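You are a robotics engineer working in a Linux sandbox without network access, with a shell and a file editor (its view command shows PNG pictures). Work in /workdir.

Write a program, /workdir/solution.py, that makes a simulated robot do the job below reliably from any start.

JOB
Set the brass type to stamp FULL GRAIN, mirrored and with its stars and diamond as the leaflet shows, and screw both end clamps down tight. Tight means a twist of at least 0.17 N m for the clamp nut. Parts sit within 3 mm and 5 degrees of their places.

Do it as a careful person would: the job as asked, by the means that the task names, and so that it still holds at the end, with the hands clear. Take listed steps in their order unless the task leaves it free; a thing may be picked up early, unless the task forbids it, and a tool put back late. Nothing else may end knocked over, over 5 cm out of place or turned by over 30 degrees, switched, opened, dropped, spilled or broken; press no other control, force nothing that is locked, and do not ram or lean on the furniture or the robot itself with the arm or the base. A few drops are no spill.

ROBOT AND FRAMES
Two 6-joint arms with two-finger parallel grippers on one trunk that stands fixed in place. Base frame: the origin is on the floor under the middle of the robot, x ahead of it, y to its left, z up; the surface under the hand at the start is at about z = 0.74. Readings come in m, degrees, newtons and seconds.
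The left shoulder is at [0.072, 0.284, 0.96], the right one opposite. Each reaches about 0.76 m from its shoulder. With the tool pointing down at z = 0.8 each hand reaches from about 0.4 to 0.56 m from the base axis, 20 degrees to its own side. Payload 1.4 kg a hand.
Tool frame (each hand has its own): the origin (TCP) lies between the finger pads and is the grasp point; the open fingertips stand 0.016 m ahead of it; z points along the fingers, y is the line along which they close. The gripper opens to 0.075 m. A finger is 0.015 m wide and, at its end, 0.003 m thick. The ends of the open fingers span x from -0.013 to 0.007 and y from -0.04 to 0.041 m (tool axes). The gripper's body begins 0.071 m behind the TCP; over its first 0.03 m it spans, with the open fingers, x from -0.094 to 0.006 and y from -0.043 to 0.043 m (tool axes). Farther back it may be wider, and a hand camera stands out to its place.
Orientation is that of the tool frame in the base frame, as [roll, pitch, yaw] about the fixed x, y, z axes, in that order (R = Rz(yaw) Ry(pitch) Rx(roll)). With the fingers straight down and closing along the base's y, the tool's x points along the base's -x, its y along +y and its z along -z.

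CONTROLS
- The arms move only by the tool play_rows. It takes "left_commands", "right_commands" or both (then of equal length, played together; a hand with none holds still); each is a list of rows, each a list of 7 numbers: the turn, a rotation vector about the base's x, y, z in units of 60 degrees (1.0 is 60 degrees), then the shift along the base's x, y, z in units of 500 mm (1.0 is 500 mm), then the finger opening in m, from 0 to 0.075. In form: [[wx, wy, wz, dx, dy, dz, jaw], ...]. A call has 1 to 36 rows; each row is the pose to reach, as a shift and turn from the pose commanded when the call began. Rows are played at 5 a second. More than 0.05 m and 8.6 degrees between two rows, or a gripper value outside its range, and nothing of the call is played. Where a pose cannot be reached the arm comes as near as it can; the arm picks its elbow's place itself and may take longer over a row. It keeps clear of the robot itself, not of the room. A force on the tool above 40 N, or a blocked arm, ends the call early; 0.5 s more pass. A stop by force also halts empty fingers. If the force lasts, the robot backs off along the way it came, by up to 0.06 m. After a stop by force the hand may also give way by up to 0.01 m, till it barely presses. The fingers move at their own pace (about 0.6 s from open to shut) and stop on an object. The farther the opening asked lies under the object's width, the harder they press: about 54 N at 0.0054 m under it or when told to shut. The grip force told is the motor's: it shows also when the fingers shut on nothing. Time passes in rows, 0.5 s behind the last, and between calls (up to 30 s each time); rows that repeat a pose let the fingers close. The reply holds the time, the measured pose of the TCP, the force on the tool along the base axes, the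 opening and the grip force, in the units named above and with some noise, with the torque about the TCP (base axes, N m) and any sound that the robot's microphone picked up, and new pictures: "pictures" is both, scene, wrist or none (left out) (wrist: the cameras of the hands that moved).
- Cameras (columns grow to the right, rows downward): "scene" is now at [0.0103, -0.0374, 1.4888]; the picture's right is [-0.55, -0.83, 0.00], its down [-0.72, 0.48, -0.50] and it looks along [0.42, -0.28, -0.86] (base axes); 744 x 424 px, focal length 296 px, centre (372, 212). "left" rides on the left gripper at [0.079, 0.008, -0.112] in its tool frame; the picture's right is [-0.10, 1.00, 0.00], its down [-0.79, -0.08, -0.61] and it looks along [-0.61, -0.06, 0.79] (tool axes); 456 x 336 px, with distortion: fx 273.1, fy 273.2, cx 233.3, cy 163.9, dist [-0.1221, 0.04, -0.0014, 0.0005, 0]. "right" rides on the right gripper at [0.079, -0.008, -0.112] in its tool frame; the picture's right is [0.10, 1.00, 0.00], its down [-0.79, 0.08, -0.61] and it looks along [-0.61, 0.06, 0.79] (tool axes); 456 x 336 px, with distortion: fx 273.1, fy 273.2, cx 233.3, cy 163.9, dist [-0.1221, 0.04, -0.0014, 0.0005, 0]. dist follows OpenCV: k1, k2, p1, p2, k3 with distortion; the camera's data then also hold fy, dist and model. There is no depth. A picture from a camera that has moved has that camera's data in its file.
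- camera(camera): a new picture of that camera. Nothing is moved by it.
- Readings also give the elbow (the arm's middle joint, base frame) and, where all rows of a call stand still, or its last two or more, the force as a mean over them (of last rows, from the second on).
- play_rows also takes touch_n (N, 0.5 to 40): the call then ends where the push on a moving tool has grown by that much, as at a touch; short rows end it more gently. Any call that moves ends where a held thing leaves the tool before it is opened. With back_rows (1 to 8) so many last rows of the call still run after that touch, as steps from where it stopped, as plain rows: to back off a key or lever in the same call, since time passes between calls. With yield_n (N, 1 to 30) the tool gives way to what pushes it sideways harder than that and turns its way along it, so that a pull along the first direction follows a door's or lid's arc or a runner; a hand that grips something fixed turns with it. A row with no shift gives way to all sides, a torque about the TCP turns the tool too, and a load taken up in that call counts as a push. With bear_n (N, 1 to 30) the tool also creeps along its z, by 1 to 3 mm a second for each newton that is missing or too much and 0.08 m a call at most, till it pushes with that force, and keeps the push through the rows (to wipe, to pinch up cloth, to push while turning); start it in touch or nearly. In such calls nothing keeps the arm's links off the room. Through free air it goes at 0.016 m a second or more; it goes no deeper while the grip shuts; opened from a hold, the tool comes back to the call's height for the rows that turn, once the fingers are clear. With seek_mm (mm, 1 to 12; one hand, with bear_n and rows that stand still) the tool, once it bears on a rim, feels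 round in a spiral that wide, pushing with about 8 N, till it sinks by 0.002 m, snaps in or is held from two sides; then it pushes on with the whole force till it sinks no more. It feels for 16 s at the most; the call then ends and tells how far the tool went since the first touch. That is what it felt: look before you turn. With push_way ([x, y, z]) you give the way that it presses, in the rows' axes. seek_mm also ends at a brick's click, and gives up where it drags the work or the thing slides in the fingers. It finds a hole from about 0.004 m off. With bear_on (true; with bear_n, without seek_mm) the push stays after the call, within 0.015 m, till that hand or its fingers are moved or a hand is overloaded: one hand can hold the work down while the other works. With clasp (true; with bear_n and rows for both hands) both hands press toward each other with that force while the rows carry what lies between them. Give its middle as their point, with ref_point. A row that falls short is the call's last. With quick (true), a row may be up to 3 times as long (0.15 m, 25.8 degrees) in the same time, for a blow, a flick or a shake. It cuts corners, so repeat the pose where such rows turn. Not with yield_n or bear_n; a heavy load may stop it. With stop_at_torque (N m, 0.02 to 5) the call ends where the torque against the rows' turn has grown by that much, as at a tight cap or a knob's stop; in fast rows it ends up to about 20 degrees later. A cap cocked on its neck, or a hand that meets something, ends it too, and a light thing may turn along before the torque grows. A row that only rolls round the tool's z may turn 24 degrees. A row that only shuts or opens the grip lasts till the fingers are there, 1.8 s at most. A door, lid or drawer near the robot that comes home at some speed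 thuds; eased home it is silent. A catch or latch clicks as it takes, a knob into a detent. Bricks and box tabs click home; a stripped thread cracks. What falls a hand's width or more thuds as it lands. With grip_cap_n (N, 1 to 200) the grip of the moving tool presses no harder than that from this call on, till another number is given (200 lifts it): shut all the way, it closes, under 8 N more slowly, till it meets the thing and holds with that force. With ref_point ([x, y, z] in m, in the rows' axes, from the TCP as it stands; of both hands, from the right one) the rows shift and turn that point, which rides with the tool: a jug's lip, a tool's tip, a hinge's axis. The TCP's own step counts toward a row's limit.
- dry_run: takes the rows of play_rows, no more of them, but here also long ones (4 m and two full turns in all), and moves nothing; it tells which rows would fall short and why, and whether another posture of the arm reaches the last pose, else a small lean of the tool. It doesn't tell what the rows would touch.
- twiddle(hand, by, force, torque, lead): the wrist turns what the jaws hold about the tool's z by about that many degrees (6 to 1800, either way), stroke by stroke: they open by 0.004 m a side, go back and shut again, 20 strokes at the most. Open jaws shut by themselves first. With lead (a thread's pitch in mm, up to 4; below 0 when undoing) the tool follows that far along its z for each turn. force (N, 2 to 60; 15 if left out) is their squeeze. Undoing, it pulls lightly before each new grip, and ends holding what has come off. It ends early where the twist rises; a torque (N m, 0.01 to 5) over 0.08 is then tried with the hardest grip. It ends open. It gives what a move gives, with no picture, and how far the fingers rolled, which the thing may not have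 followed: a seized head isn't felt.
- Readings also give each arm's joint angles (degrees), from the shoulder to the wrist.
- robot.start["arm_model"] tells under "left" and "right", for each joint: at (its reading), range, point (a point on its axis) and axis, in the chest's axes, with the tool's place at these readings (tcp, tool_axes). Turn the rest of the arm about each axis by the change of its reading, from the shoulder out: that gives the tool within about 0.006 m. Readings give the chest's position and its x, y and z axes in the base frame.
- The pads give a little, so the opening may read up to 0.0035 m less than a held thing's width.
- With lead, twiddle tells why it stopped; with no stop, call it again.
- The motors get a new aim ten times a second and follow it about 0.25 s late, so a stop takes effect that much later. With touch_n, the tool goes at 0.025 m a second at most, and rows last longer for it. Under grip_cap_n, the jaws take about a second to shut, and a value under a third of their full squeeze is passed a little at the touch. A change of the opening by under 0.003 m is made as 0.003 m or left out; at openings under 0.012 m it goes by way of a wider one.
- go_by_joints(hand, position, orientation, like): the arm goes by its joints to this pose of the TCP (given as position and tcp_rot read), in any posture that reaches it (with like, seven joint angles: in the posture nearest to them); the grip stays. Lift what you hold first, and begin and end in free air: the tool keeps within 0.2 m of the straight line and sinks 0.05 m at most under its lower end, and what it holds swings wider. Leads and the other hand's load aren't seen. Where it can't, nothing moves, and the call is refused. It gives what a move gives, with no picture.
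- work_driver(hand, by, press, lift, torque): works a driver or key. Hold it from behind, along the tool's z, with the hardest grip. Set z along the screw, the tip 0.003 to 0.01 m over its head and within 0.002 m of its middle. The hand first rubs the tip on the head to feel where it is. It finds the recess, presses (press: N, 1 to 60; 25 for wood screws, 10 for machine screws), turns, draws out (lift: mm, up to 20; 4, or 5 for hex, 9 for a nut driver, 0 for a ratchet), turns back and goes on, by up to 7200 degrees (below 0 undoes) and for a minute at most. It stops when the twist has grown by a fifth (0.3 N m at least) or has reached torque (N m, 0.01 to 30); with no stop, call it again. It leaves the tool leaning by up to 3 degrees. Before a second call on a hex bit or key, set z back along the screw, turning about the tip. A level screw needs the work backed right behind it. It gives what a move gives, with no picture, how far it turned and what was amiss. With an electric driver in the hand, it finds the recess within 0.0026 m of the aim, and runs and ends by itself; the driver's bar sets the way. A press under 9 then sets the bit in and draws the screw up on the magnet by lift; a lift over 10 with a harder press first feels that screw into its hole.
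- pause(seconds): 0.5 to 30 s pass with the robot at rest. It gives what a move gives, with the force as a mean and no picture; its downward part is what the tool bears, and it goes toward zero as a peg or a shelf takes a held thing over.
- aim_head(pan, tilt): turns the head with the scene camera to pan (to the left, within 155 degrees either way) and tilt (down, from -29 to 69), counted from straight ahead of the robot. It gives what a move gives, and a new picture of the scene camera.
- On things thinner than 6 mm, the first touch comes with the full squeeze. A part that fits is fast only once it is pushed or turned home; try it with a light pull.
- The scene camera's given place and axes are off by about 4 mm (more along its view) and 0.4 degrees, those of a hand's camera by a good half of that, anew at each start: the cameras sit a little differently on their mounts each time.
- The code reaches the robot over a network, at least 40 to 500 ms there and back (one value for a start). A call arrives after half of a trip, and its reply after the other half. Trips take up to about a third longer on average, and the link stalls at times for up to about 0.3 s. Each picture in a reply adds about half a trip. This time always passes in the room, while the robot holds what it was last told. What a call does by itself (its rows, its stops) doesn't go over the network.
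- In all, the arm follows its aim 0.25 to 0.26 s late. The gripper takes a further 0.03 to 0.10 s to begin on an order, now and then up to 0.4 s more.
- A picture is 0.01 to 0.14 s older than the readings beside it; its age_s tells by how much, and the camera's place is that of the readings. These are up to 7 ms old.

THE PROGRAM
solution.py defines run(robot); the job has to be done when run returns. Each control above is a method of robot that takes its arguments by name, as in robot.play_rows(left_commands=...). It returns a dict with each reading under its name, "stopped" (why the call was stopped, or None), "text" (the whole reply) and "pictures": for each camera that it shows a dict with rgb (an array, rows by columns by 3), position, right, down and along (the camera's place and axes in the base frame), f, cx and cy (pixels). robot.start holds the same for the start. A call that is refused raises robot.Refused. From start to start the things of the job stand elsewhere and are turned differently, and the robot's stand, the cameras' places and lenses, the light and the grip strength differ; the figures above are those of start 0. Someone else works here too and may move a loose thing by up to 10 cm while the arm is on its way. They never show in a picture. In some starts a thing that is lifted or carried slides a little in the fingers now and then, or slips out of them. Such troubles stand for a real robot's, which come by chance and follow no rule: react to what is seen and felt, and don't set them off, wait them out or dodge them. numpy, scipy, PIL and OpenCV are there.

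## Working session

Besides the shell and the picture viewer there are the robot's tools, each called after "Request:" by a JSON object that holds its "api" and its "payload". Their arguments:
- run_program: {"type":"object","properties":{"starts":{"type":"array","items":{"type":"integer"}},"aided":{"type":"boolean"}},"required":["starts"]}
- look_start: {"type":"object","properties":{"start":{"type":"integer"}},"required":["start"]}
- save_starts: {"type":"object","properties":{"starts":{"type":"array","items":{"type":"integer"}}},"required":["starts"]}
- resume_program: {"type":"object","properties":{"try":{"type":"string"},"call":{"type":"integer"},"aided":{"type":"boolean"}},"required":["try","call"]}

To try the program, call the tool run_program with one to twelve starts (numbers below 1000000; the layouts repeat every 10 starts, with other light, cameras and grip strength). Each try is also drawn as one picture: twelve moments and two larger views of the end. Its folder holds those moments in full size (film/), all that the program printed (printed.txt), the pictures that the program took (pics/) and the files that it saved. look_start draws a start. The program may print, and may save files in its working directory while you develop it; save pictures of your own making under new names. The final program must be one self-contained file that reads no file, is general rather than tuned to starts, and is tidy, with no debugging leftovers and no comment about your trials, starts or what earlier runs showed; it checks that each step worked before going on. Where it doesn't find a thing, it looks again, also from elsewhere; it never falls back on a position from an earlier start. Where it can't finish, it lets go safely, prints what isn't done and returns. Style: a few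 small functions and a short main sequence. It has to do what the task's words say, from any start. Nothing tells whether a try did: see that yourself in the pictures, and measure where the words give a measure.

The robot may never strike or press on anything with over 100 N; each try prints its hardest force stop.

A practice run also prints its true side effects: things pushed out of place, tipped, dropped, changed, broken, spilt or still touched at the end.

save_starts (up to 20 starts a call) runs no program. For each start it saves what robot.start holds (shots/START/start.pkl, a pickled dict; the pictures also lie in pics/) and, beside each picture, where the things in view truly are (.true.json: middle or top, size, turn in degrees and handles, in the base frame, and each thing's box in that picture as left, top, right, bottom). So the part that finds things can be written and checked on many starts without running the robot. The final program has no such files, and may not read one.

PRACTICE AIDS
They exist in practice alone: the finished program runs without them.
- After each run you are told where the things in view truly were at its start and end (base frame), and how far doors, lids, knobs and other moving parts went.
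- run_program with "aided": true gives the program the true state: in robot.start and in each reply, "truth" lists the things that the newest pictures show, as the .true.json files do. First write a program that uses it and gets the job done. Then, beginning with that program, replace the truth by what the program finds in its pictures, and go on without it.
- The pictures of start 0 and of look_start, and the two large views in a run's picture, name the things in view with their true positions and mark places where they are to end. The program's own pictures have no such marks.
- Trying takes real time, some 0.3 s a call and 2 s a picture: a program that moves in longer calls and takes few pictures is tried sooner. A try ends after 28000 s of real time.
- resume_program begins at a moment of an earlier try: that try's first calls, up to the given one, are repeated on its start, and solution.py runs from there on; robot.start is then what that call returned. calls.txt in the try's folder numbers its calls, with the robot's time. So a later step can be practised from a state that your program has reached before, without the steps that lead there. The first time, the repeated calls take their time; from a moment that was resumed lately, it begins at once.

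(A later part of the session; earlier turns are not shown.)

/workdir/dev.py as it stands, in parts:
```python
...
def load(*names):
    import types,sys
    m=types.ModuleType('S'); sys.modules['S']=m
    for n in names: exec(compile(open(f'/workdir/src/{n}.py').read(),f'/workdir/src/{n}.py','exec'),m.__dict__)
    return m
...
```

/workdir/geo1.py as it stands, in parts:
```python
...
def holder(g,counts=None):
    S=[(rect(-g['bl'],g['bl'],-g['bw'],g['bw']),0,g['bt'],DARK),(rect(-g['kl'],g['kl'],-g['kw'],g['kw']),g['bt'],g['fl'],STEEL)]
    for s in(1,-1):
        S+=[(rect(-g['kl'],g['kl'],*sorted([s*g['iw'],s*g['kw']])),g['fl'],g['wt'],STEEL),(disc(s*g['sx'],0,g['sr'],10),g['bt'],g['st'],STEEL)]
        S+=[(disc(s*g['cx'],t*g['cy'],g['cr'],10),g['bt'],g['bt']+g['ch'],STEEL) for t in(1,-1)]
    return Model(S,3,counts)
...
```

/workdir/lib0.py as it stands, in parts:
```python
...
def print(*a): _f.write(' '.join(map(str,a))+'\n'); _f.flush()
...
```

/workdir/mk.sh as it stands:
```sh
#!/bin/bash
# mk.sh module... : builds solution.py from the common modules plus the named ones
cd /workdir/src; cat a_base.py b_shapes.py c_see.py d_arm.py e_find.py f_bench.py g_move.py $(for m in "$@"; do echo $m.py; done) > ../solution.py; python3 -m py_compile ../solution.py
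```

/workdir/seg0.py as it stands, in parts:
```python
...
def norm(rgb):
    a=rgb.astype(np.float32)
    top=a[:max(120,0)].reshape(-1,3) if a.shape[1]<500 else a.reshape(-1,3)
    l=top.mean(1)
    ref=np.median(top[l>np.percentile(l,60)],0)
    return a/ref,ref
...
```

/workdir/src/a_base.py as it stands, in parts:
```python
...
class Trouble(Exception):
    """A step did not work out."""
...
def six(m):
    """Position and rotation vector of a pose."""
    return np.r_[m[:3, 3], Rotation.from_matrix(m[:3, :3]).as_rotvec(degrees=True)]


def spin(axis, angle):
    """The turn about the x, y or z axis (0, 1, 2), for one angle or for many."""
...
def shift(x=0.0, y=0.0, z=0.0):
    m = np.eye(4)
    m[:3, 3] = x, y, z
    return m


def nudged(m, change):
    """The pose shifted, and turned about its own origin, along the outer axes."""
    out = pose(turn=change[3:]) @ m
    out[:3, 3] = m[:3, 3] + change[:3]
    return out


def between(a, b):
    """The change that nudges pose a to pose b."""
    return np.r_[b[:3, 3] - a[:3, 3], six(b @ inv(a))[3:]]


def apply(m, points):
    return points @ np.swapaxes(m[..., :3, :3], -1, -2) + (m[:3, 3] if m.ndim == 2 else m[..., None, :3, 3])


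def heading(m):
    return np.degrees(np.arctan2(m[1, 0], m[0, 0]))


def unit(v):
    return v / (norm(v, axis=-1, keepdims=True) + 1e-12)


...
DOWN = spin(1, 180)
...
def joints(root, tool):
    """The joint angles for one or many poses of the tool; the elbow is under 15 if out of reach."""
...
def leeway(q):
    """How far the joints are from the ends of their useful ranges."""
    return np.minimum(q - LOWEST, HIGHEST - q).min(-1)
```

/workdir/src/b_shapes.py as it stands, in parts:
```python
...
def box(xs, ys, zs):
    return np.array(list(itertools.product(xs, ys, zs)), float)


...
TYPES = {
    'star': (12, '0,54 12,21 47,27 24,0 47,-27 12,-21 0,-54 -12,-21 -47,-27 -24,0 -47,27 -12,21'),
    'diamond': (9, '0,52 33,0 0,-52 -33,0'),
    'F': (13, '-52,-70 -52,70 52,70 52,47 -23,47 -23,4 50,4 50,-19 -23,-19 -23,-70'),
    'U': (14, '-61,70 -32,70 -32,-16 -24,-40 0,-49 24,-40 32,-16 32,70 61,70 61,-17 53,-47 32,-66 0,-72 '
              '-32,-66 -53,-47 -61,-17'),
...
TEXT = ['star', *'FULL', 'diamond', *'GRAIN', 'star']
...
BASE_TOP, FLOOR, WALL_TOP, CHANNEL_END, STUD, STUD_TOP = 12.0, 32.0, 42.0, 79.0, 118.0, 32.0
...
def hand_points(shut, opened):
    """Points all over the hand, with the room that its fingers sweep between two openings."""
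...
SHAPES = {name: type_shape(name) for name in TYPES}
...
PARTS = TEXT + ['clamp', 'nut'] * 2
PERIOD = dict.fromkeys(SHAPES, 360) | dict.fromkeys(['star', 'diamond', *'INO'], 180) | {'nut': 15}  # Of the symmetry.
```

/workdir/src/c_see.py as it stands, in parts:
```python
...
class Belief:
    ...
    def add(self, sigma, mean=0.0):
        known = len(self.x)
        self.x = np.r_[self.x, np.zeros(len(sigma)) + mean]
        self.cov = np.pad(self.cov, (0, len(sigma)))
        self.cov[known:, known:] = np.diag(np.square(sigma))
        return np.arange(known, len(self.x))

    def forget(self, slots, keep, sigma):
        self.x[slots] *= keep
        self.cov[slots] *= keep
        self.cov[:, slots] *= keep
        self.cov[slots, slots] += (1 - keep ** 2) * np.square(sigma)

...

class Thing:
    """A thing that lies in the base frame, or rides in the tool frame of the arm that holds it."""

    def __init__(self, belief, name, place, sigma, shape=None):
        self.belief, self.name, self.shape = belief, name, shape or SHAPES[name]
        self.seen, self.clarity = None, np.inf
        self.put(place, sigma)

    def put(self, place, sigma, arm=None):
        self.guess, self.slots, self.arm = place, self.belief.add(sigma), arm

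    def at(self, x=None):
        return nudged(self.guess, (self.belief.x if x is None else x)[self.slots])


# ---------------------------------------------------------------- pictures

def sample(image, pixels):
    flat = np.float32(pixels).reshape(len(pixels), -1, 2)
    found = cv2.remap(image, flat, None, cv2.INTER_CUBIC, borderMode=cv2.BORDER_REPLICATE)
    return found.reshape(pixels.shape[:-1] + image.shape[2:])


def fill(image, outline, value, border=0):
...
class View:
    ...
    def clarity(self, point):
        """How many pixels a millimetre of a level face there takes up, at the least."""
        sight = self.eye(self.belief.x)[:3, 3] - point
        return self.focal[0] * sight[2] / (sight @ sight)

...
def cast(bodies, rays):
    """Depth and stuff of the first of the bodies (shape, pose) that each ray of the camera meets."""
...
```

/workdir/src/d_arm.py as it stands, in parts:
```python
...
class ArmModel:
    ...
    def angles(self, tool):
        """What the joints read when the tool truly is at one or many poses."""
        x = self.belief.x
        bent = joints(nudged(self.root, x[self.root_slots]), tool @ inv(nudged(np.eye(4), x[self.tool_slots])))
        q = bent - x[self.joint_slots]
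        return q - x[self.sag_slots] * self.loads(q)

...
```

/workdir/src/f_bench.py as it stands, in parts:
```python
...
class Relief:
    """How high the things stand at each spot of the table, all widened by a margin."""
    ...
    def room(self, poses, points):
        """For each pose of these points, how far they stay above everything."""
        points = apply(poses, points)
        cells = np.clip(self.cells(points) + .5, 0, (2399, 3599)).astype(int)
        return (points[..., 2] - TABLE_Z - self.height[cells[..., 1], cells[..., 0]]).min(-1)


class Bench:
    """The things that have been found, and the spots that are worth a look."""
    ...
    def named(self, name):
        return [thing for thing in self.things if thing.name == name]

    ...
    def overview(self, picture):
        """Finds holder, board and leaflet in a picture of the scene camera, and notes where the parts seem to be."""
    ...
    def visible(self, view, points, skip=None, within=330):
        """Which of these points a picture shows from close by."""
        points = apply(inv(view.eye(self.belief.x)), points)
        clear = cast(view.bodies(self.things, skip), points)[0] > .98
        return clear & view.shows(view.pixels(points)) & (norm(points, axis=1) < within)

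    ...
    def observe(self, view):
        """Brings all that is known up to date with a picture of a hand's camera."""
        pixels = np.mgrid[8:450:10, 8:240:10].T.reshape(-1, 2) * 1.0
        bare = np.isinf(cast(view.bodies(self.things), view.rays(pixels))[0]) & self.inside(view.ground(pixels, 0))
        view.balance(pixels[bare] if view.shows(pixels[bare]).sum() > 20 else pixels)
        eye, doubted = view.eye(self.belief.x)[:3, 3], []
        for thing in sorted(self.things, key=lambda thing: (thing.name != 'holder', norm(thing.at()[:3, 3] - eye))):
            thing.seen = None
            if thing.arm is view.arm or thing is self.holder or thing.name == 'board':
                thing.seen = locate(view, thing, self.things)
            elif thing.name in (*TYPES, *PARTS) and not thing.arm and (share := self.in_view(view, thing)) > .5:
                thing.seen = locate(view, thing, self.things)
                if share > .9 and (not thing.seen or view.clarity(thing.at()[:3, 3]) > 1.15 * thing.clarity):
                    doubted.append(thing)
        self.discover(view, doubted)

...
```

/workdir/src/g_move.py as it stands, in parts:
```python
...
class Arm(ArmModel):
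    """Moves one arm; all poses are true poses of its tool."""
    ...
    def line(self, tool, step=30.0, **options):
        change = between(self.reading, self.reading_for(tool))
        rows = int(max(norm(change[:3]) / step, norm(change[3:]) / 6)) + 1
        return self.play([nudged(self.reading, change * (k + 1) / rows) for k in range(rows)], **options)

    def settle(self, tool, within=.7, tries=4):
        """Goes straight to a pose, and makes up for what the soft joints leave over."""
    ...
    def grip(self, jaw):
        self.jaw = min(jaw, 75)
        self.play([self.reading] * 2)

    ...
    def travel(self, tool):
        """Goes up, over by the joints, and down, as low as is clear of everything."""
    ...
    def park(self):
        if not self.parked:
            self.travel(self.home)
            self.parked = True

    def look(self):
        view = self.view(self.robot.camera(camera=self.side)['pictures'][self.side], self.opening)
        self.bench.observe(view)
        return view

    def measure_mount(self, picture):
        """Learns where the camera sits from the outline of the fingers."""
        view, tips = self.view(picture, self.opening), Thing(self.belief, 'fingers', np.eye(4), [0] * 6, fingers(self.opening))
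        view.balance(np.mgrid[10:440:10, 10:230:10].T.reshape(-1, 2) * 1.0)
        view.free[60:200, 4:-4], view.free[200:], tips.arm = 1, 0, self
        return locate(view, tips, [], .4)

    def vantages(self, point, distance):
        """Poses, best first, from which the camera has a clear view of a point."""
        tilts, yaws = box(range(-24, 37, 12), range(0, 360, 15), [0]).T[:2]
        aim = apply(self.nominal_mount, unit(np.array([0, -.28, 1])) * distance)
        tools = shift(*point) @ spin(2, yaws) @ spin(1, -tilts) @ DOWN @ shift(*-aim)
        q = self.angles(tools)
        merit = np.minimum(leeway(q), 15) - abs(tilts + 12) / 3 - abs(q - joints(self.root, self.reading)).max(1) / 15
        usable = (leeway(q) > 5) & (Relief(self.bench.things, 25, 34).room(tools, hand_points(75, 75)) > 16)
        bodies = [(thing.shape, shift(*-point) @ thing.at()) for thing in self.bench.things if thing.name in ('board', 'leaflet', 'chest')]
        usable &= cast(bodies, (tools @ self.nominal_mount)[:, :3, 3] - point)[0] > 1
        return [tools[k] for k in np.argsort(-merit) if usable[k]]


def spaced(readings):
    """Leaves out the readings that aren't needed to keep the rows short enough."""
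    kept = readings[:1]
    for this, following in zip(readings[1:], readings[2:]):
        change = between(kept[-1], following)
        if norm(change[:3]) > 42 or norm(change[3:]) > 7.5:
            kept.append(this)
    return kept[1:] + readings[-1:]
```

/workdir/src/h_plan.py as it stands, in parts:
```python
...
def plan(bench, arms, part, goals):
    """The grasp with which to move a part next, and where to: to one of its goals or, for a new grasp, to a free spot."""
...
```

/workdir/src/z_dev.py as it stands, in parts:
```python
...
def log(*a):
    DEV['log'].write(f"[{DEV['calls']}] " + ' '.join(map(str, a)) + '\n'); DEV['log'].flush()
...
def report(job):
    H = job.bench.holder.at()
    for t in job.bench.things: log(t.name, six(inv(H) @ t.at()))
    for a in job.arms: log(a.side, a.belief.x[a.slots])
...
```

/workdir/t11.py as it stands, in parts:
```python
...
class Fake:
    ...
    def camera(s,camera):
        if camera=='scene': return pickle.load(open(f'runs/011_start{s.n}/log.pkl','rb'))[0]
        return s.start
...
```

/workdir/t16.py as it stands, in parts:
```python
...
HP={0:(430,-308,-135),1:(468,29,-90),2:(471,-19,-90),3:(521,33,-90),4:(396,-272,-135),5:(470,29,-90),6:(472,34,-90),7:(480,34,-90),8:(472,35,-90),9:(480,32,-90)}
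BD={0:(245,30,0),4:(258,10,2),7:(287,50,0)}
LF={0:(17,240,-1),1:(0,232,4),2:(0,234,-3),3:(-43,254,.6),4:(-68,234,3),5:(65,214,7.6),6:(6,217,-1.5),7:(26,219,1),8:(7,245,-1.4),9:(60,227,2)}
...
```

View /workdir/start0/pics/000_scene.png

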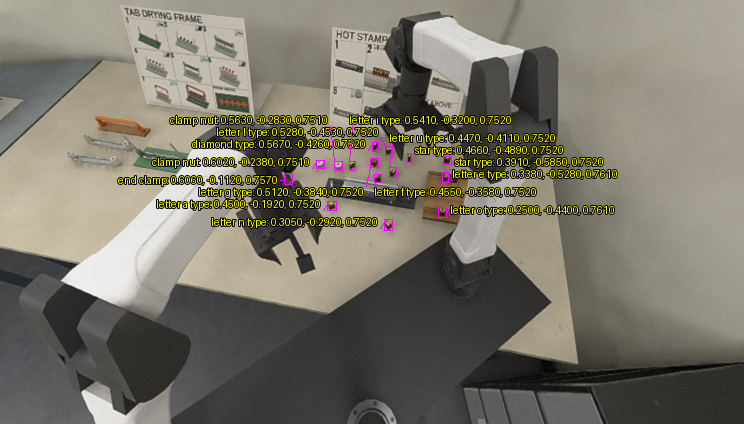

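```bash
cd /workdir && cat dev.py mont.py && cat > t19.py <<'EOF'
from dev import *
from mont import mont
import time
S=load('a_base','b_shapes','c_see','d_arm','e_find','f_bench'); globals().update({k:v for k,v in vars(S).items() if k[0]!='_'})
from t16 import HP,BD,LF
out=[]
def pics():
    for s in (0,1,3,7,8):
        L=pickle.load(open(f'runs/011_start{s}/log.pkl','rb'))
        yield s,L[0]['pictures']['scene']
    for s in (2,4,5,6,9): yield s,pickle.load(open(f'runs/008_start{s}/log.pkl','rb'))[0]['pictures']['scene']
    for r in ('012_start0','012_start3','013_start3','013_start4','013_start6'):
        for n,k,rep in pickle.load(open(f'runs/{r}/calls.pkl','rb')):
            if n=='camera' and 'scene' in rep['pictures']: yield int(r[-1]),rep['pictures']['scene']; break
for s,p in pics():
    t0=time.time(); B=Bench()
    try: B.overview(p)
    except Trouble as e: print(s,e)
    if B.holder:
        H=B.holder.at(); 
        print(s,f'{time.time()-t0:.1f}s',np.round([H[0,3]-HP[s][0],H[1,3]-HP[s][1],heading(H)-HP[s][2]],1),*[(t.name,np.round(six(inv(H)@t.at())[[0,1,5]])) for t in B.things[3:]],LF[s],len(B.hints))
EOF
python3 t19.py
```

```text
import pickle, cv2, numpy as np
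np.set_printoptions(precision=2,suppress=True,linewidth=200)
def load(*names):
    import types,sys
    m=types.ModuleType('S'); sys.modules['S']=m
    for n in names: exec(compile(open(f'/workdir/src/{n}.py').read(),f'/workdir/src/{n}.py','exec'),m.__dict__)
    return m
def show(S,view,bodies,s=2,gain=.6,mask=True):
    im=np.clip(view.colour*gain,0,1)[...,::-1]**(1/2.2)
    im=cv2.resize((im*255).astype(np.uint8),None,fx=s,fy=s,interpolation=cv2.INTER_CUBIC)
    if mask:
        c,_=cv2.findContours(cv2.resize(view.free,None,fx=s,fy=s,interpolation=0),cv2.RETR_LIST,1); cv2.drawContours(im,c,-1,(0,200,0),1)
    for i,(sh,P) in enumerate(bodies):
        e=S.edges(view,sh,P,bodies[:i]+bodies[i+1:])
        for u in e[0]: cv2.circle(im,tuple(((u+.5)*s-.5).round().astype(int)),1 if s>2 else 0,(0,0,255),-1)
    return im
import sys, cv2, numpy as np
def mont(files, out, cols=2, scale=1.0, label=True):
    ims=[cv2.imread(f) if isinstance(f,str) else f for f in files]
    ims=[cv2.resize(i,None,fx=scale,fy=scale,interpolation=cv2.INTER_CUBIC if scale>1 else cv2.INTER_AREA) for i in ims]
    h=max(i.shape[0] for i in ims); w=max(i.shape[1] for i in ims)
    rows=(len(ims)+cols-1)//cols
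    M=np.zeros((rows*h,cols*w,3),np.uint8)
    for k,i in enumerate(ims):
        r,c=divmod(k,cols)
        M[r*h:r*h+i.shape[0],c*w:c*w+i.shape[1]]=i
        if label and isinstance(files[k],str):
            cv2.putText(M,files[k][-28:],(c*w+3,r*h+12),0,0.4,(0,0,255),1)
    cv2.imwrite(out,M)
if __name__=='__main__':
    mont(sys.argv[4:],sys.argv[1],int(sys.argv[2]),float(sys.argv[3]))
0 1.2s [5.1 1.  0.4] ('board', array([245.,  30.,  -0.])) ('leaflet', array([ 15., 240.,  -1.])) (17, 240, -1) 20
1 0.9s [ 4.1 -0.1 -0.3] ('board', array([245.,  31.,   0.])) ('leaflet', array([  0., 232.,   4.])) (0, 232, 4) 14
3 1.1s [3.6 2.2 0.1] ('board', array([245.,  30.,   0.])) ('leaflet', array([-43., 254.,   1.])) (-43, 254, 0.6) 16
7 1.2s [6.  5.7 0. ] ('board', array([286.,  50.,  -0.])) ('leaflet', array([ 26., 219.,   1.])) (26, 219, 1) 20
8 1.1s [ 0.4  3.2 -0.1] ('board', array([245.,  30.,   0.])) ('leaflet', array([  7., 245.,  -1.])) (7, 245, -1.4) 16
2 1.2s [12.8 -4.3 -0.4] ('board', array([245.,  30.,  -0.])) ('leaflet', array([-145.,  249.,   -3.])) (0, 234, -3) 23
4 1.4s [1.3 4.1 0.2] ('board', array([-343.,  142.,   -9.])) ('leaflet', array([-70., 233.,   3.])) (-68, 234, 3) 14
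5 1.1s [3.5 0.  0. ] ('board', array([245.,  30.,   0.])) ('leaflet', array([ 65., 214.,   8.])) (65, 214, 7.6) 15
6 1.2s [ 3.3 -4.2 -0.2] ('board', array([245.,  30.,   0.])) ('leaflet', array([  6., 217.,  -2.])) (6, 217, -1.5) 19
9 1.5s [ 0.3  1.4 -0.6] ('board', array([244.,  30.,   0.])) ('leaflet', array([ 86., 227.,   2.])) (60, 227, 2) 24
0 1.1s [ 4.7 -0.   0.4] ('board', array([245.,  30.,  -0.])) ('leaflet', array([ 15., 241.,  -1.])) (17, 240, -1) 22
3 1.1s [3.6 2.2 0.1] ('board', array([245.,  30.,   0.])) ('leaflet', array([-43., 254.,   1.])) (-43, 254, 0.6) 16
3 1.2s [3.4 2.1 0.1] ('board', array([245.,  30.,   0.])) ('leaflet', array([-43., 254.,   1.])) (-43, 254, 0.6) 16
4 1.5s [ 1.3 -0.4  0.2] ('board', array([258.,  10.,   2.])) ('leaflet', array([-70., 234.,   3.])) (-68, 234, 3) 13
6 1.2s [ 2.3  1.4 -0. ] ('board', array([245.,  30.,   0.])) ('leaflet', array([  5., 217.,  -2.])) (6, 217, -1.5) 15
```

```bash
cd /workdir && ls runs/013_start6 | head -50; cat runs/013_start6/out.txt | cut -c1-220 | head -40
```

```text
calls.pkl
calls.txt
film
film.png
o0005.jpg
o0007.jpg
o0009.jpg
o0011.jpg
o0014.jpg
o0016.jpg
o0018.jpg
o0020.jpg
o0022.jpg
o0024.jpg
o0026.jpg
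o0028.jpg
o0030.jpg
o0032.jpg
o0034.jpg
o0036.jpg
o0039.jpg
o0041.jpg
o0043.jpg
out.txt
pics
printed.txt
solution.py
[5] look left 1.2s holder board +L(2.5,6.3,0) +L(3.0,7.0,0)
[7] look left 1.9s holder +F(2.8,7.3,1) +star(3.1,6.7,1) +nut(3.5,5.6,2)
[9] look left 0.9s holder board L(2.3,7.5,1) F(2.6,7.3,1)
[11] look left 0.3s holder board L(1.6,6.2,0) F(2.6,7.1,0) nut?(3.2,5.3,2)
[14] look right 0.8s holder board L(0.0,4.9,0) nut(1.4,3.8,2)
[16] look right 1.4s holder board star(1.3,5.1,1) nut(1.2,3.7,2) +L(0.7,5.4,1) +A(1.8,4.3,0) -L
[18] look right 1.5s holder board L(-0.3,5.0,0) L(0.7,5.7,0) +diamond(-0.2,4.9,1) +G(0.4,4.6,0)
[20] look right 0.3s holder L(-0.5,5.4,0) F(0.4,5.6,0) L(0.6,5.7,0) A(1.0,4.8,-1)
[22] look right 1.0s board +star(-0.3,8.9,0)
[24] look right 1.5s board +I(-0.5,6.1,0) +U(0.7,5.4,1)
[26] look right 0.6s board +N(-0.8,6.5,-0)
[28] look right 0.9s I(-0.5,6.3,0) +N(373.4,88.1,-30)
[30] look right 0.8s F(-0.1,5.3,0) star(0.3,4.8,1) I(-0.1,6.1,1) +R(-0.1,5.5,-1) -N
[32] look right 1.1s holder board F(-0.1,5.2,-0) star(0.5,4.6,1) +A(0.6,4.3,0) -A
[34] look right 0.9s holder nut(0.4,3.8,3) L(0.3,5.1,0) +G(-0.6,4.7,-1) -G
[36] look right 0.9s holder nut(0.4,3.8,3) +L(-0.7,4.8,-0) -L
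[39] look right 1.1s holder star(0.5,4.6,1) L(0.3,5.2,0) diamond(-0.5,4.4,1)
[41] look right 0.4s holder diamond(-0.3,4.6,0) +clamp(-0.0,5.4,0)
[43] look right 0.1s diamond(-0.2,4.5,0)
[43] chest [  34.43 -470.04   -0.25    0.06    0.02   90.  ]
[43] holder [ 0. -0.  0. -0. -0. -0.]
[43] surroundings [-1.04  4.43 -0.03  0.02  0.05 -0.01]
[43] board [245.62  30.05  -0.32   0.03   0.05   0.16]
[43] leaflet [  6.03 216.46   0.05   0.02   0.05  -1.65]
[43] F [ 39.25  96.97   0.1    0.06   0.02 113.89]
[43] star [  7.96 147.49  -0.06   0.04   0.03  96.07]
[43] nut [ 48.54 -90.66  -0.22   0.06   0.02  89.73]
[43] L [ -64.75   71.45    0.08   -0.04    0.04 -150.69]
[43] diamond [-150.06   61.74    0.14   -0.06    0.04 -157.81]
[43] star [ 375.36 -104.56   -0.38    0.06    0.01  126.23]
[43] I [ 242.63  249.76   -0.12   -0.08    0.04 -169.57]
[43] U [ 273.22  147.73   -0.2    -0.06    0.05 -157.26]
[43] N [ 251.36 -220.96   -0.33    0.06    0.02   85.55]
[43] R [171.11 153.82  -0.13   0.05   0.03  57.65]
[43] A [123.14  42.5   -0.12  -0.01   0.05 -62.69]
[43] G [ 97.63 -84.67  -0.15   0.01   0.05 -10.96]
[43] L [ -53.52  -80.71   -0.02   -0.03    0.05 -132.18]
[43] clamp [-164.   -101.04    0.04    0.02    0.04    1.06]
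[43] right [13.54  6.99 -2.99  0.42 -0.99 -0.02  0.56  0.06 -0.23  3.27 -1.86  0.54  0.    0.06  0.13  0.32  0.66  0.   -0.16  0.7  -0.43 -0.09 -0.1  -0.1   0.36 -1.22  2.08 -0.02  0.04 -0.07 -0.14  0.66  0.28
  0.07 -0.02  0.03]
```

```bash
cd /workdir && python3 - <<'EOF'
import pickle
C=pickle.load(open('runs/013_start6/calls.pkl','rb'))
for n,k,r in C:
    if n=='camera' and r.get('truth'):
        for t in r['truth'][:6]: print(t)
        break
n,k,r=C[6]
print(n,{a:(b if a not in('pictures','truth') else '...') for a,b in r.items()})
names=set()
for n,k,r in C:
    for t in r.get('truth') or (): names.add(t['name'])
print(names)
EOF
cat runs/013_start6/printed.txt | head -20
```

```text
{'name': 'star type', 'centre': [0.617, 0.022, 0.752], 'size': [0.012, 0.02, 0.023], 'yaw': 5.0, 'tilt': 0, 'foot_top_z': [0.74, 0.763]}
{'name': 'letter f type', 'centre': [0.567, -0.01, 0.752], 'size': [0.013, 0.02, 0.023], 'yaw': 24.0, 'tilt': 0, 'foot_top_z': [0.74, 0.763]}
{'name': 'letter u type', 'centre': [0.617, -0.244, 0.752], 'size': [0.014, 0.02, 0.023], 'yaw': 112.0, 'tilt': 0, 'foot_top_z': [0.74, 0.763]}
{'name': 'letter l type', 'centre': [0.541, 0.094, 0.752], 'size': [0.013, 0.02, 0.023], 'yaw': 119.0, 'tilt': 0, 'foot_top_z': [0.74, 0.763]}
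{'name': 'letter l type', 'centre': [0.39, 0.083, 0.752], 'size': [0.013, 0.02, 0.023], 'yaw': 138.0, 'tilt': 0, 'foot_top_z': [0.74, 0.763]}
{'name': 'diamond type', 'centre': [0.532, 0.18, 0.752], 'size': [0.009, 0.02, 0.023], 'yaw': 112.0, 'tilt': 0, 'foot_top_z': [0.74, 0.763]}
play_rows {'stopped': None, 'text': "time: 16.4\nleft_position: [0.4697, 0.0676, 0.8875]\nleft_tcp_rot: [179.0, -25.6, -88.4]\nleft_contact_force: [2.4, 0.4, 0.8]\nleft_ft_torque: [0.03, -0.01, -0.03]\nleft_opening: 0.0749\nleft_grasp_force: 0.0\nleft_joint angles: [16.5, 36.7, 0.0, 85.4, 50.4, 65.4, 109.5]\nleft_elbow: [0.231, 0.25, 1.1721]\nright_position: [0.2296, -0.3999, 0.9875]\nright_tcp_rot: [-179.6, -1.1, 150.6]\nright_contact_force: [0.4, 0.0, 0.4]\nright_ft_torque: [0.0, 0.02, 0.03]\nright_opening: 0.0749\nright_grasp_force: 0.1\nright_joint angles: [-30.0, -5.8, 0.0, 108.6, 78.3, 90.4, -0.6]\nright_elbow: [0.0539, -0.2967, 1.2229]\nleft joints allow a turn about the tool's z of: [230.0, 0.0]\nchest position: [-0.0001, -0.0002, 0.9599]\nchest axes: [[1.0, 0.0, 0.0], [0.0, 1.0, 0.0], [0.0, 0.0, 1.0]]\nhead pan, tilt: [-7.5, 58.2]", 'time': 16.4, 'left_position': [0.4697, 0.0676, 0.8875], 'left_tcp_rot': [179.0, -25.6, -88.4], 'left_contact_force': [2.4, 0.4, 0.8], 'left_ft_torque': [0.03, -0.01, -0.03], 'left_opening': 0.0749, 'left_grasp_force': 0.0, 'left_joint angles': [16.5, 36.7, 0.0, 85.4, 50.4, 65.4, 109.5], 'left_elbow': [0.231, 0.25, 1.1721], 'right_position': [0.2296, -0.3999, 0.9875], 'right_tcp_rot': [-179.6, -1.1, 150.6], 'right_contact_force': [0.4, 0.0, 0.4], 'right_ft_torque': [0.0, 0.02, 0.03], 'right_opening': 0.0749, 'right_grasp_force': 0.1, 'right_joint angles': [-30.0, -5.8, 0.0, 108.6, 78.3, 90.4, -0.6], 'right_elbow': [0.0539, -0.2967, 1.2229], "left joints allow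 a turn about the tool's z of": [230.0, 0.0], 'chest position': [-0.0001, -0.0002, 0.9599], 'chest axes': [[1.0, 0.0, 0.0], [0.0, 1.0, 0.0], [0.0, 0.0, 1.0]], 'head pan, tilt': [-7.5, 58.2], 'truth': '...', 'pictures': '...'}
{'diamond type', 'letter n type', 'letter f type', 'letter i type', 'clamp nut', 'end clamp', 'letter g type', 'star type', 'letter r type', 'letter l type', 'letter a type', 'letter u type'}
done False
```

View /workdir/runs/013_start6/o0041.jpg

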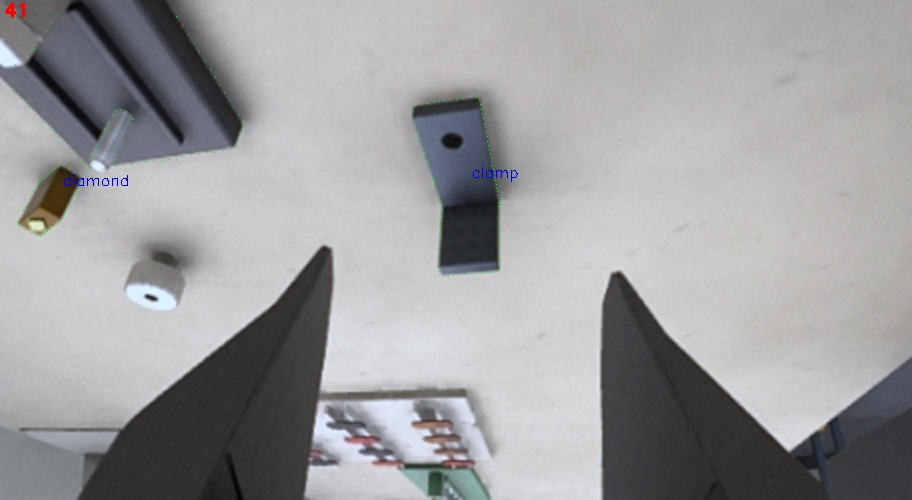

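```bash
cd /workdir && python3 - <<'EOF'
import re
p='src/c_see.py'; s=open(p).read()
old=s[s.index('class Thing:'):s.index('# ---------------------------------------------------------------- pictures')]
new='''class Thing:
    """A thing that lies on the table, sits on another thing (its base), or rides in the tool frame of an arm."""

    def __init__(self, belief, name, place, sigma, shape=None):
        self.belief, self.name, self.shape = belief, name, shape or SHAPES[name]
        self.own, self.seen, self.clarity = belief.add(sigma), None, np.inf
        self.put(place, sigma)

    def put(self, place, sigma, arm=None, base=None):
        self.belief.forget(self.own, 0, sigma)
        self.guess, self.arm, self.base = place, arm, base
        self.slots = np.r_[self.own, base.own] if base else self.own

    def at(self, x=None):
        place = nudged(self.guess, (self.belief.x if x is None else x)[self.own])
        return self.base.at(x) @ place if self.base else place

    def loosen(self, sigma):
        """Allows for it having shifted by about this much."""
        self.belief.cov[self.own, self.own] += np.square(sigma)


'''
s=s.replace(old,new); open(p,'w').write(s)
EOF
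cat > src/i_job.py <<'EOF'

# ---------------------------------------------------------------- the job

class Job:
    def __init__(self, robot):
        self.robot, self.bench = robot, Bench()
        self.arms = [Arm(robot, self.bench, side) for side in ('right', 'left')]

    def use(self, arm):
        for other in self.arms:
            if other is not arm:
                other.park()
        return arm

    def prepare(self):
        for arm in self.arms:
            arm.measure_mount(self.robot.start['pictures'][arm.side])
            arm.park()
        self.bench.overview(self.robot.camera(camera='scene')['pictures']['scene'])
        for arm in self.arms[::-1]:
            self.calibrate(arm)

    def calibrate(self, arm):
        """Looks at the holder from postures that differ as much as they can."""
        postures = []
        for distance in 310, 250, 220, 200:
            tools = [tool for _, tool in arm.vantages(apply(self.bench.holder.at(), np.array([0, 0, 30])), [distance], [0])]
            if not tools:
                break
            q = arm.angles(np.array(tools))
            k = np.min([norm(q - old, axis=1) for old in postures], 0).argmax() if postures else 0
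            self.use(arm).travel(tools[k])
            arm.look()
            postures.append(q[k])
            arm.calibrated |= bool(self.bench.holder.seen)

    def inspect(self, spot):
        """Looks at a spot with the camera that gets the best view of it."""
        options = [(merit - 3 * arm.parked, arm, tool) for arm in self.arms if arm.calibrated
                   for merit, tool in arm.vantages(spot, (170, 210, 260), (-.35, 0, .35))[:1]]
        if options:
            _, arm, tool = max(options, key=lambda option: option[0])
            self.use(arm).travel(tool)
            return arm.look()

    def search(self, done, spots):
        """Looks at one spot after the other till enough has been found."""
        while spots and not done():
            view = self.inspect(spots.pop(0))
            if view and spots:
                around = np.array(spots)[:, None] + box((-20, 20), (-20, 20), [10])
                seen = self.bench.visible(view, around.reshape(-1, 3)).reshape(len(spots), -1).all(1)
                spots = [spot for spot, known in zip(spots, seen) if not known or view.clarity(spot) < .9]

    def survey(self):
        bench = self.bench
        done = lambda: all(len(bench.named(name)) >= PARTS.count(name) for name in PARTS)
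        grid = apply(bench.holder.at(), box(range(-320, 461, 60), range(-240, 301, 60), [15]))
        self.search(done, sorted(bench.hints, key=lambda p: p[1]) + list(grid))

    def pick(self, part, grasp):
        arm = self.use(grasp.arm)
        arm.jaw = grasp.width + JAW_ROOM
        arm.travel(shift(z=50) @ part.at() @ grasp.hold)
        for height in 24, 0:
            part.loosen([1, 1, 0, 0, 0, 1])
            arm.look()
            if not part.seen:
                raise Trouble(f'the {part.name} is not where it was')
            arm.settle(shift(z=height) @ part.at() @ grasp.hold)
        arm.look()
        arm.settle(part.at() @ grasp.hold)
        log('grip error', between(arm.tool, part.at() @ grasp.hold))
        arm.grip(0)
        log('opening', arm.opening, grasp.width, arm.reply[arm.side + '_grasp_force'])
        if not -5 < arm.opening - grasp.width < 2:
            raise Trouble(f'the fingers missed the {part.name}')
        part.put(inv(grasp.hold), [1.5, .5, 1.5, 2, 2, 4], arm)
        arm.held = part
        arm.line(shift(z=25) @ arm.tool)
        arm.look()
        log('in hand', part.seen, between(inv(grasp.hold), part.at()))

    def release(self, arm, sigma, base=None, place=None):
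        part = arm.held
        place = arm.tool @ part.at() if place is None else place
        arm.grip(arm.opening + JAW_ROOM)
        part.put(place, sigma, base=base)
        arm.held = None
        arm.line(shift(z=30) @ arm.tool, 10)
        arm.look()

    def set_down(self, arm, place):
        part = arm.held
        arm.travel(shift(z=30) @ place @ inv(part.at()))
        arm.look()
        arm.settle(shift(z=8) @ place @ inv(part.at()), 1.5)
        stopped = arm.line(shift(z=-8) @ place @ inv(part.at()), 2, touch_n=5)
        log('set down', between(place, arm.tool @ part.at()))
        self.release(arm, [3, 3, .1, .05, .05, 3], place=place)

    def offset(self, arm, goal):
        return between(goal, inv(self.bench.holder.at()) @ arm.tool @ arm.held.at())

    def align(self, arm, goal, within=.35):
        """Brings the held part to a pose in the holder's frame, by sight."""
        for _ in range(6):
            arm.look()
            error = self.offset(arm, goal)
            log('align', error)
            if abs(error[1]) < within and norm(error[:3]) < 1.2 and norm(error[3:]) < 1.2:
                return
            self.bring(arm, goal)

    def bring(self, arm, goal, step=15, **options):
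        return arm.line(self.bench.holder.at() @ goal @ inv(arm.held.at()), step, **options)

    def seat_type(self, arm, goal):
        part, holder = arm.held, self.bench.holder
        arm.travel(holder.at() @ shift(-4, 0, 45) @ goal @ inv(part.at()))
        part.loosen([.5, .1, .5, .5, 1.5, .5])
        arm.look()
        self.bring(arm, shift(-4, 0, 20) @ goal)
        self.align(arm, shift(-4, 0, 12.5) @ goal)
        self.bring(arm, shift(-4, 0, 1.5) @ goal, 1.5, touch_n=5)
        log('down', self.offset(arm, goal), arm.reply[arm.side + '_contact_force'])
        arm.look()
        log('down', self.offset(arm, goal))
        if self.offset(arm, goal)[2] > 5:
            raise Trouble('blocked')
        self.bring(arm, shift(0, 0, .5) @ goal, 1)
        arm.look()
        log('slid', self.offset(arm, goal), arm.reply[arm.side + '_contact_force'])
        self.release(arm, [1.5, .3, .2, .5, .5, 1], holder, goal)
        log('placed', part.seen, between(goal, inv(holder.at()) @ part.at()))

    def fetch(self, name, goal):
        """Gets a part into a hand, held so that it can go to its goal."""
        holder = self.bench.holder
        for _ in range(4):
            part = [part for part in self.bench.named(name) if not part.base][0]
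            goals = [holder.at() @ goal @ spin(2, turn) for turn in range(0, 360, PERIOD[name])]
            grasp, place, final = plan(self.bench, self.arms, part, goals)
            log('PLAN', name, grasp.arm.side, f'merit {grasp.merit:.2f} width {grasp.width}', 'hold', six(grasp.hold @ DOWN), 'final' if final else six(inv(holder.at()) @ place))
            self.pick(part, grasp)
            if final:
                return grasp.arm, inv(holder.at()) @ place
            self.set_down(grasp.arm, place)


def run(robot):
    job = Job(robot)
    job.prepare()
    job.survey()
    report(job)
    edge = sum(TYPES[name][0] for name in TEXT) / 2
    for name in TEXT[:3]:
        width = TYPES[name][0]
        job.seat_type(*job.fetch(name, shift(edge - width / 2, 0, FLOOR)))
        edge -= width
EOF
python3 - <<'EOF'
p='/workdir/src/g_move.py'; s=open(p).read()
old=s[s.index('    def vantages'):s.index('def spaced')]
new='''    def vantages(self, point, distances, sides):
        """Merits and poses, best first, from which the camera has a clear view of a point."""
        tilts, yaws, distance, side, row = np.array(list(itertools.product(
            range(-24, 37, 12), range(0, 360, 15), distances, sides, (-.25, -.4)))).T
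        aims = apply(self.nominal_mount, unit(np.c_[side, row, np.ones(len(row))]) * distance[:, None])
        tools = spin(2, yaws) @ spin(1, -tilts) @ DOWN
        tools[:, :3, 3] = point - np.einsum('nij,nj->ni', tools[:, :3, :3], aims)
        q, sights = self.angles(tools), (tools @ self.nominal_mount)[:, :3, 3] - point
        merit = (np.minimum(leeway(q), 15) / 2 + 20 * np.minimum(273 * sights[:, 2] / distance ** 2, 1.25) - 6 * abs(side)
                 + 10 * row - abs(q - joints(self.root, self.reading)).max(1) / 25)
        order = np.argsort(-merit)
        order = order[leeway(q[order]) > 3]
        bodies = [(thing.shape, shift(*-point) @ thing.at()) for thing in self.bench.things if thing.shape.radius > 50]
        order = order[cast(bodies, sights[order])[0] > 1][:600]
        order = order[Relief(self.bench.things, 25, 34).room(tools[order], hand_points(75, 75)) > 16]
        return [(merit[k], tools[k]) for k in order]


'''
s=s.replace(old,new); open(p,'w').write(s)
p='/workdir/src/f_bench.py'; s=open(p).read()
s=s.replace("if share > .9 and (not","if share > .9 and not thing.base and (not"); open(p,'w').write(s)
EOF
./mk.sh h_plan i_job z_dev
```

```text
(no output)
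```

Request:
{"api": "run_program", "payload": {"starts": [1], "aided": true}}

```text
start 1: the program ran to its end; ended at 64 s after 21 calls; force stops 1, the hardest at 40 N; side effects: none; picture: runs/014_start1/film.png
truly, at the start (base frame, m): star type middle [0.559, 0.121, 0.752], turned 118.0 degrees; letter f type middle [0.428, -0.053, 0.752], turned 165.0 degrees; letter u type middle [0.369, -0.027, 0.752], turned -67.0 degrees; letter l type middle [0.479, -0.405, 0.752], turned 83.0 degrees; letter l type middle [0.624, -0.21, 0.752], turned 116.0 degrees; diamond type middle [0.603, -0.175, 0.752], turned 95.0 degrees; letter g type middle [0.409, -0.403, 0.752], turned -113.0 degrees; letter r type middle [0.388, 0.117, 0.752], turned 91.0 degrees; letter a type middle [0.37, 0.048, 0.752], turned -52.0 degrees; letter i type middle [0.281, -0.154, 0.752], turned 62.0 degrees; letter n type middle [0.571, 0.009, 0.752], turned 63.0 degrees; star type middle [0.551, -0.079, 0.752], turned 126.0 degrees; end clamp middle [0.36, 0.261, 0.757], turned -14.0 degrees; end clamp middle [0.625, -0.045, 0.757], turned -169.0 degrees; clamp nut middle [0.448, 0.222, 0.751], turned -60.0 degrees; clamp nut middle [0.626, -0.124, 0.751], turned -42.0 degrees
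truly, at the end (base frame, m): star type middle [0.559, 0.121, 0.752], turned 118.0 degrees; letter f type middle [0.428, -0.053, 0.752], turned 165.0 degrees; letter u type middle [0.369, -0.027, 0.752], turned -67.0 degrees; letter l type middle [0.479, -0.405, 0.752], turned 83.0 degrees; letter g type middle [0.409, -0.403, 0.752], turned -113.0 degrees; letter r type middle [0.388, 0.117, 0.752], turned 91.0 degrees; letter a type middle [0.37, 0.048, 0.752], turned -52.0 degrees; letter n type middle [0.571, 0.009, 0.752], turned 63.0 degrees; star type middle [0.551, -0.079, 0.752], turned 126.0 degrees; end clamp middle [0.36, 0.261, 0.757], turned -14.0 degrees; end clamp middle [0.625, -0.045, 0.757], turned -169.0 degrees; clamp nut middle [0.448, 0.222, 0.751], turned -60.0 degrees; clamp nut middle [0.626, -0.124, 0.751], turned -42.0 degrees; letter o type middle [0.438, -0.184, 0.761], turned -90.0 degrees; letter e type middle [0.562, -0.184, 0.761], turned -90.0 degrees; type board middle [0.5, -0.215, 0.746], turned -90.0 degrees
~~~~~^^^^^^^^^^^^^^^^^^^^^^^^^^^^^^^^^^^^^^^^^^^^^^^^^^^^^^^^^^^^
  File "solution.py", line 1046, in search
    view = self.inspect(spots.pop(0))
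  File "solution.py", line 1040, in inspect
    self.use(arm).travel(tool)
    ~~~~~~~~~~~~~~~~~~~~^^^^^^
  File "solution.py", line 845, in travel
    raise Trouble('the hand was stopped on its way')
<run_path>.Trouble: the hand was stopped on its way
```

```bash
cd /workdir && cut -c1-330 runs/014_start1/out.txt | head -20; tail -5 runs/014_start1/calls.txt | cut -c1-300; python3 - <<'EOF'
import pickle,numpy as np
C=pickle.load(open('runs/014_start1/calls.pkl','rb'))
for n,k,r in C[-3:]:
    print(n,len(k.get('right_commands',k.get('left_commands',[]))),r['text'][:900] if n!='camera' else '')
EOF
```

```text
[5] look left 2.0s holder board +F(0.6,0.4,-3)
[7] look left 1.5s holder +N(1.7,1.5,-0) +A(3.3,1.4,-1)
[9] look left 0.8s holder board F(1.3,-0.2,-1) N(1.9,1.0,-0) +U(1.2,0.4,-1)
[11] look left 1.2s holder board N(1.7,0.8,-0) +F(0.8,-0.1,1) +star(1.7,1.0,1) -F
[14] look right 1.5s holder U?(1.6,1.1,-1) F?(1.9,0.3,1)
[16] look right 2.8s holder? board? N?(3.2,2.0,0) A?(3.2,1.8,-1) U?(2.1,1.7,-1) +A(-10.5,-10.2,-2) +R(184.5,-120.9,-26) +R(-32.6,-157.8,19) -F
[18] look right 1.1s holder? board? -N -star -R
[20] look right 2.2s holder? board A?(4.4,-0.8,-0) A?(-17.9,-8.3,-1) R(-37.3,-156.8,22)
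[21]   STOPPED play_rows stopped in row 3 (right hand): the force on the tool passed its limit at 40 N (the readings are from after the stop); the commanded pose is now the measured one
[21] Traceback (most recent call last):
  File "solution.py", line 1220, in run
    try: _run(rec)
         ~~~~^^^^^
  File "solution.py", line 1151, in run
    job.survey()
    ~~~~~~~~~~^^
  File "solution.py", line 1056, in survey
    self.search(done, sorted(bench.hints, key=lambda p: p[1]) + list(grid))
    ~~~~~~~~~~~^^^^^^^^^^^^^^^^^^^^^^^^^^^^^^^^^^^^^^^^^^^^^^^^^^^^^^^^^^^^
  File "solution.py", line 1046, in search
17 53.4 s play_rows
18 53.5 s camera
19 60.7 s play_rows
20 60.8 s camera
21 64.2 s play_rows
play_rows 27 time: 60.7
left_position: [0.2286, 0.4001, 0.9922]
left_tcp_rot: [178.1, 0.5, -146.0]
left_contact_force: [0.5, 0.3, 0.0]
left_ft_torque: [0.04, 0.0, 0.05]
left_opening: 0.075
left_grasp_force: 0.0
left_joint angles: [-29.9, -7.3, 0.0, 108.6, 78.4, 91.9, 4.0]
left_elbow: [0.0479, 0.2931, 1.2219]
right_position: [0.4706, 0.0453, 0.8023]
right_tcp_rot: [179.5, -6.8, -29.0]
right_contact_force: [-1.8, -2.4, 0.5]
right_ft_torque: [0.03, 0.03, -0.04]
right_opening: 0.075
right_grasp_force: 0.1
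right_joint angles: [46.7, 68.5, 0.0, 39.9, 70.3, 96.7, -104.3]
right_elbow: [0.2421, -0.107, 1.0572]
right joints allow a turn about the tool's z of: [20.0, -10.0]
chest position: [-0.0001, 0.0, 0.9599]
chest axes: [[1.0, 0.0, 0.0], [0.0, 1.0, 0.0], [0.0, 0.0, 1.0]]
head pan, tilt: [-16.7, 62.8]
camera 0 
play_rows 11 time: 64.2
left_position: [0.2286, 0.4003, 0.9922]
left_tcp_rot: [178.1, 0.5, -146.0]
left_contact_force: [0.2, -0.7, 0.3]
left_ft_torque: [0.02, 0.01, -0.01]
left_opening: 0.075
left_grasp_force: 0.1
left_joint angles: [-30.0, -7.3, 0.0, 108.6, 78.4, 91.9, 4.1]
left_elbow: [0.0479, 0.2931, 1.2219]
right_position: [0.4833, 0.0264, 0.8031]
right_tcp_rot: [179.9, -6.8, -32.6]
right_contact_force: [-1.9, -3.1, 0.6]
right_ft_torque: [0.02, 0.0, -0.01]
right_opening: 0.075
right_grasp_force: 0.1
right_joint angles: [44.3, 67.5, 0.0, 41.7, 69.4, 96.7, -103.2]
right_elbow: [0.2491, -0.116, 1.0609]
right joints allow a turn about the tool's z of: [20.0, -10.0]
chest position: [-0.0001, 0.0, 0.9599]
chest axes: [[1.0, 0.0, 0.0], [0.0, 1.0, 0.0], [0.0, 0.0, 1.0]]
head pan, tilt: [-16.7, 62.8]
stops so far: 1, the hardest at 40 N
stopped in row 3 (right hand): the force on the tool passed its limit
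```

View /workdir/runs/014_start1/film.png

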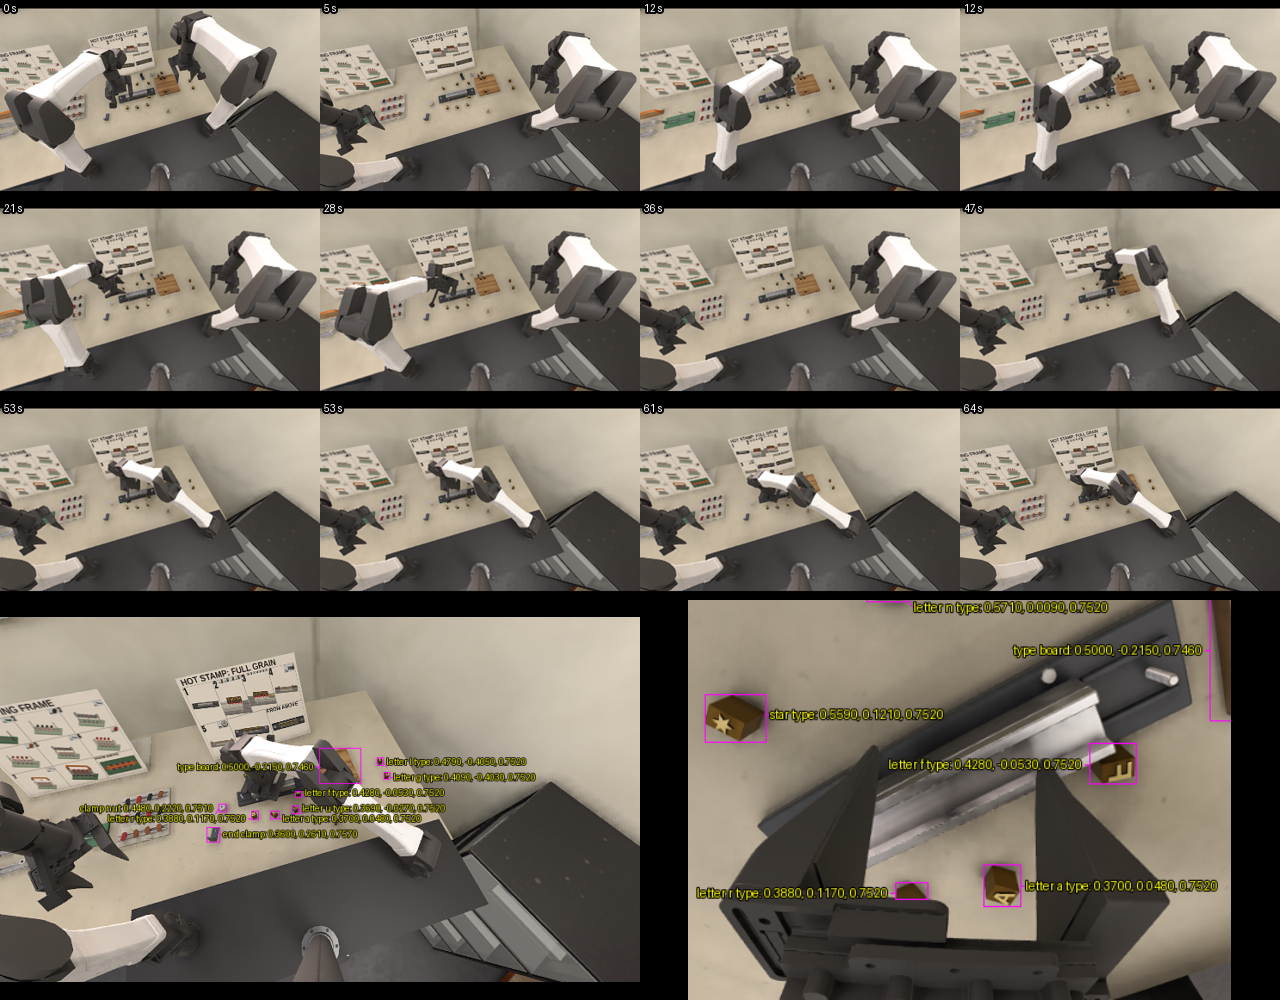

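```bash
cd /workdir && python3 mont.py v/a.png 2 0.75 runs/014_start1/o0005.jpg runs/014_start1/o0011.jpg runs/014_start1/o0014.jpg runs/014_start1/o0016.jpg
```

```text
(no output)
```

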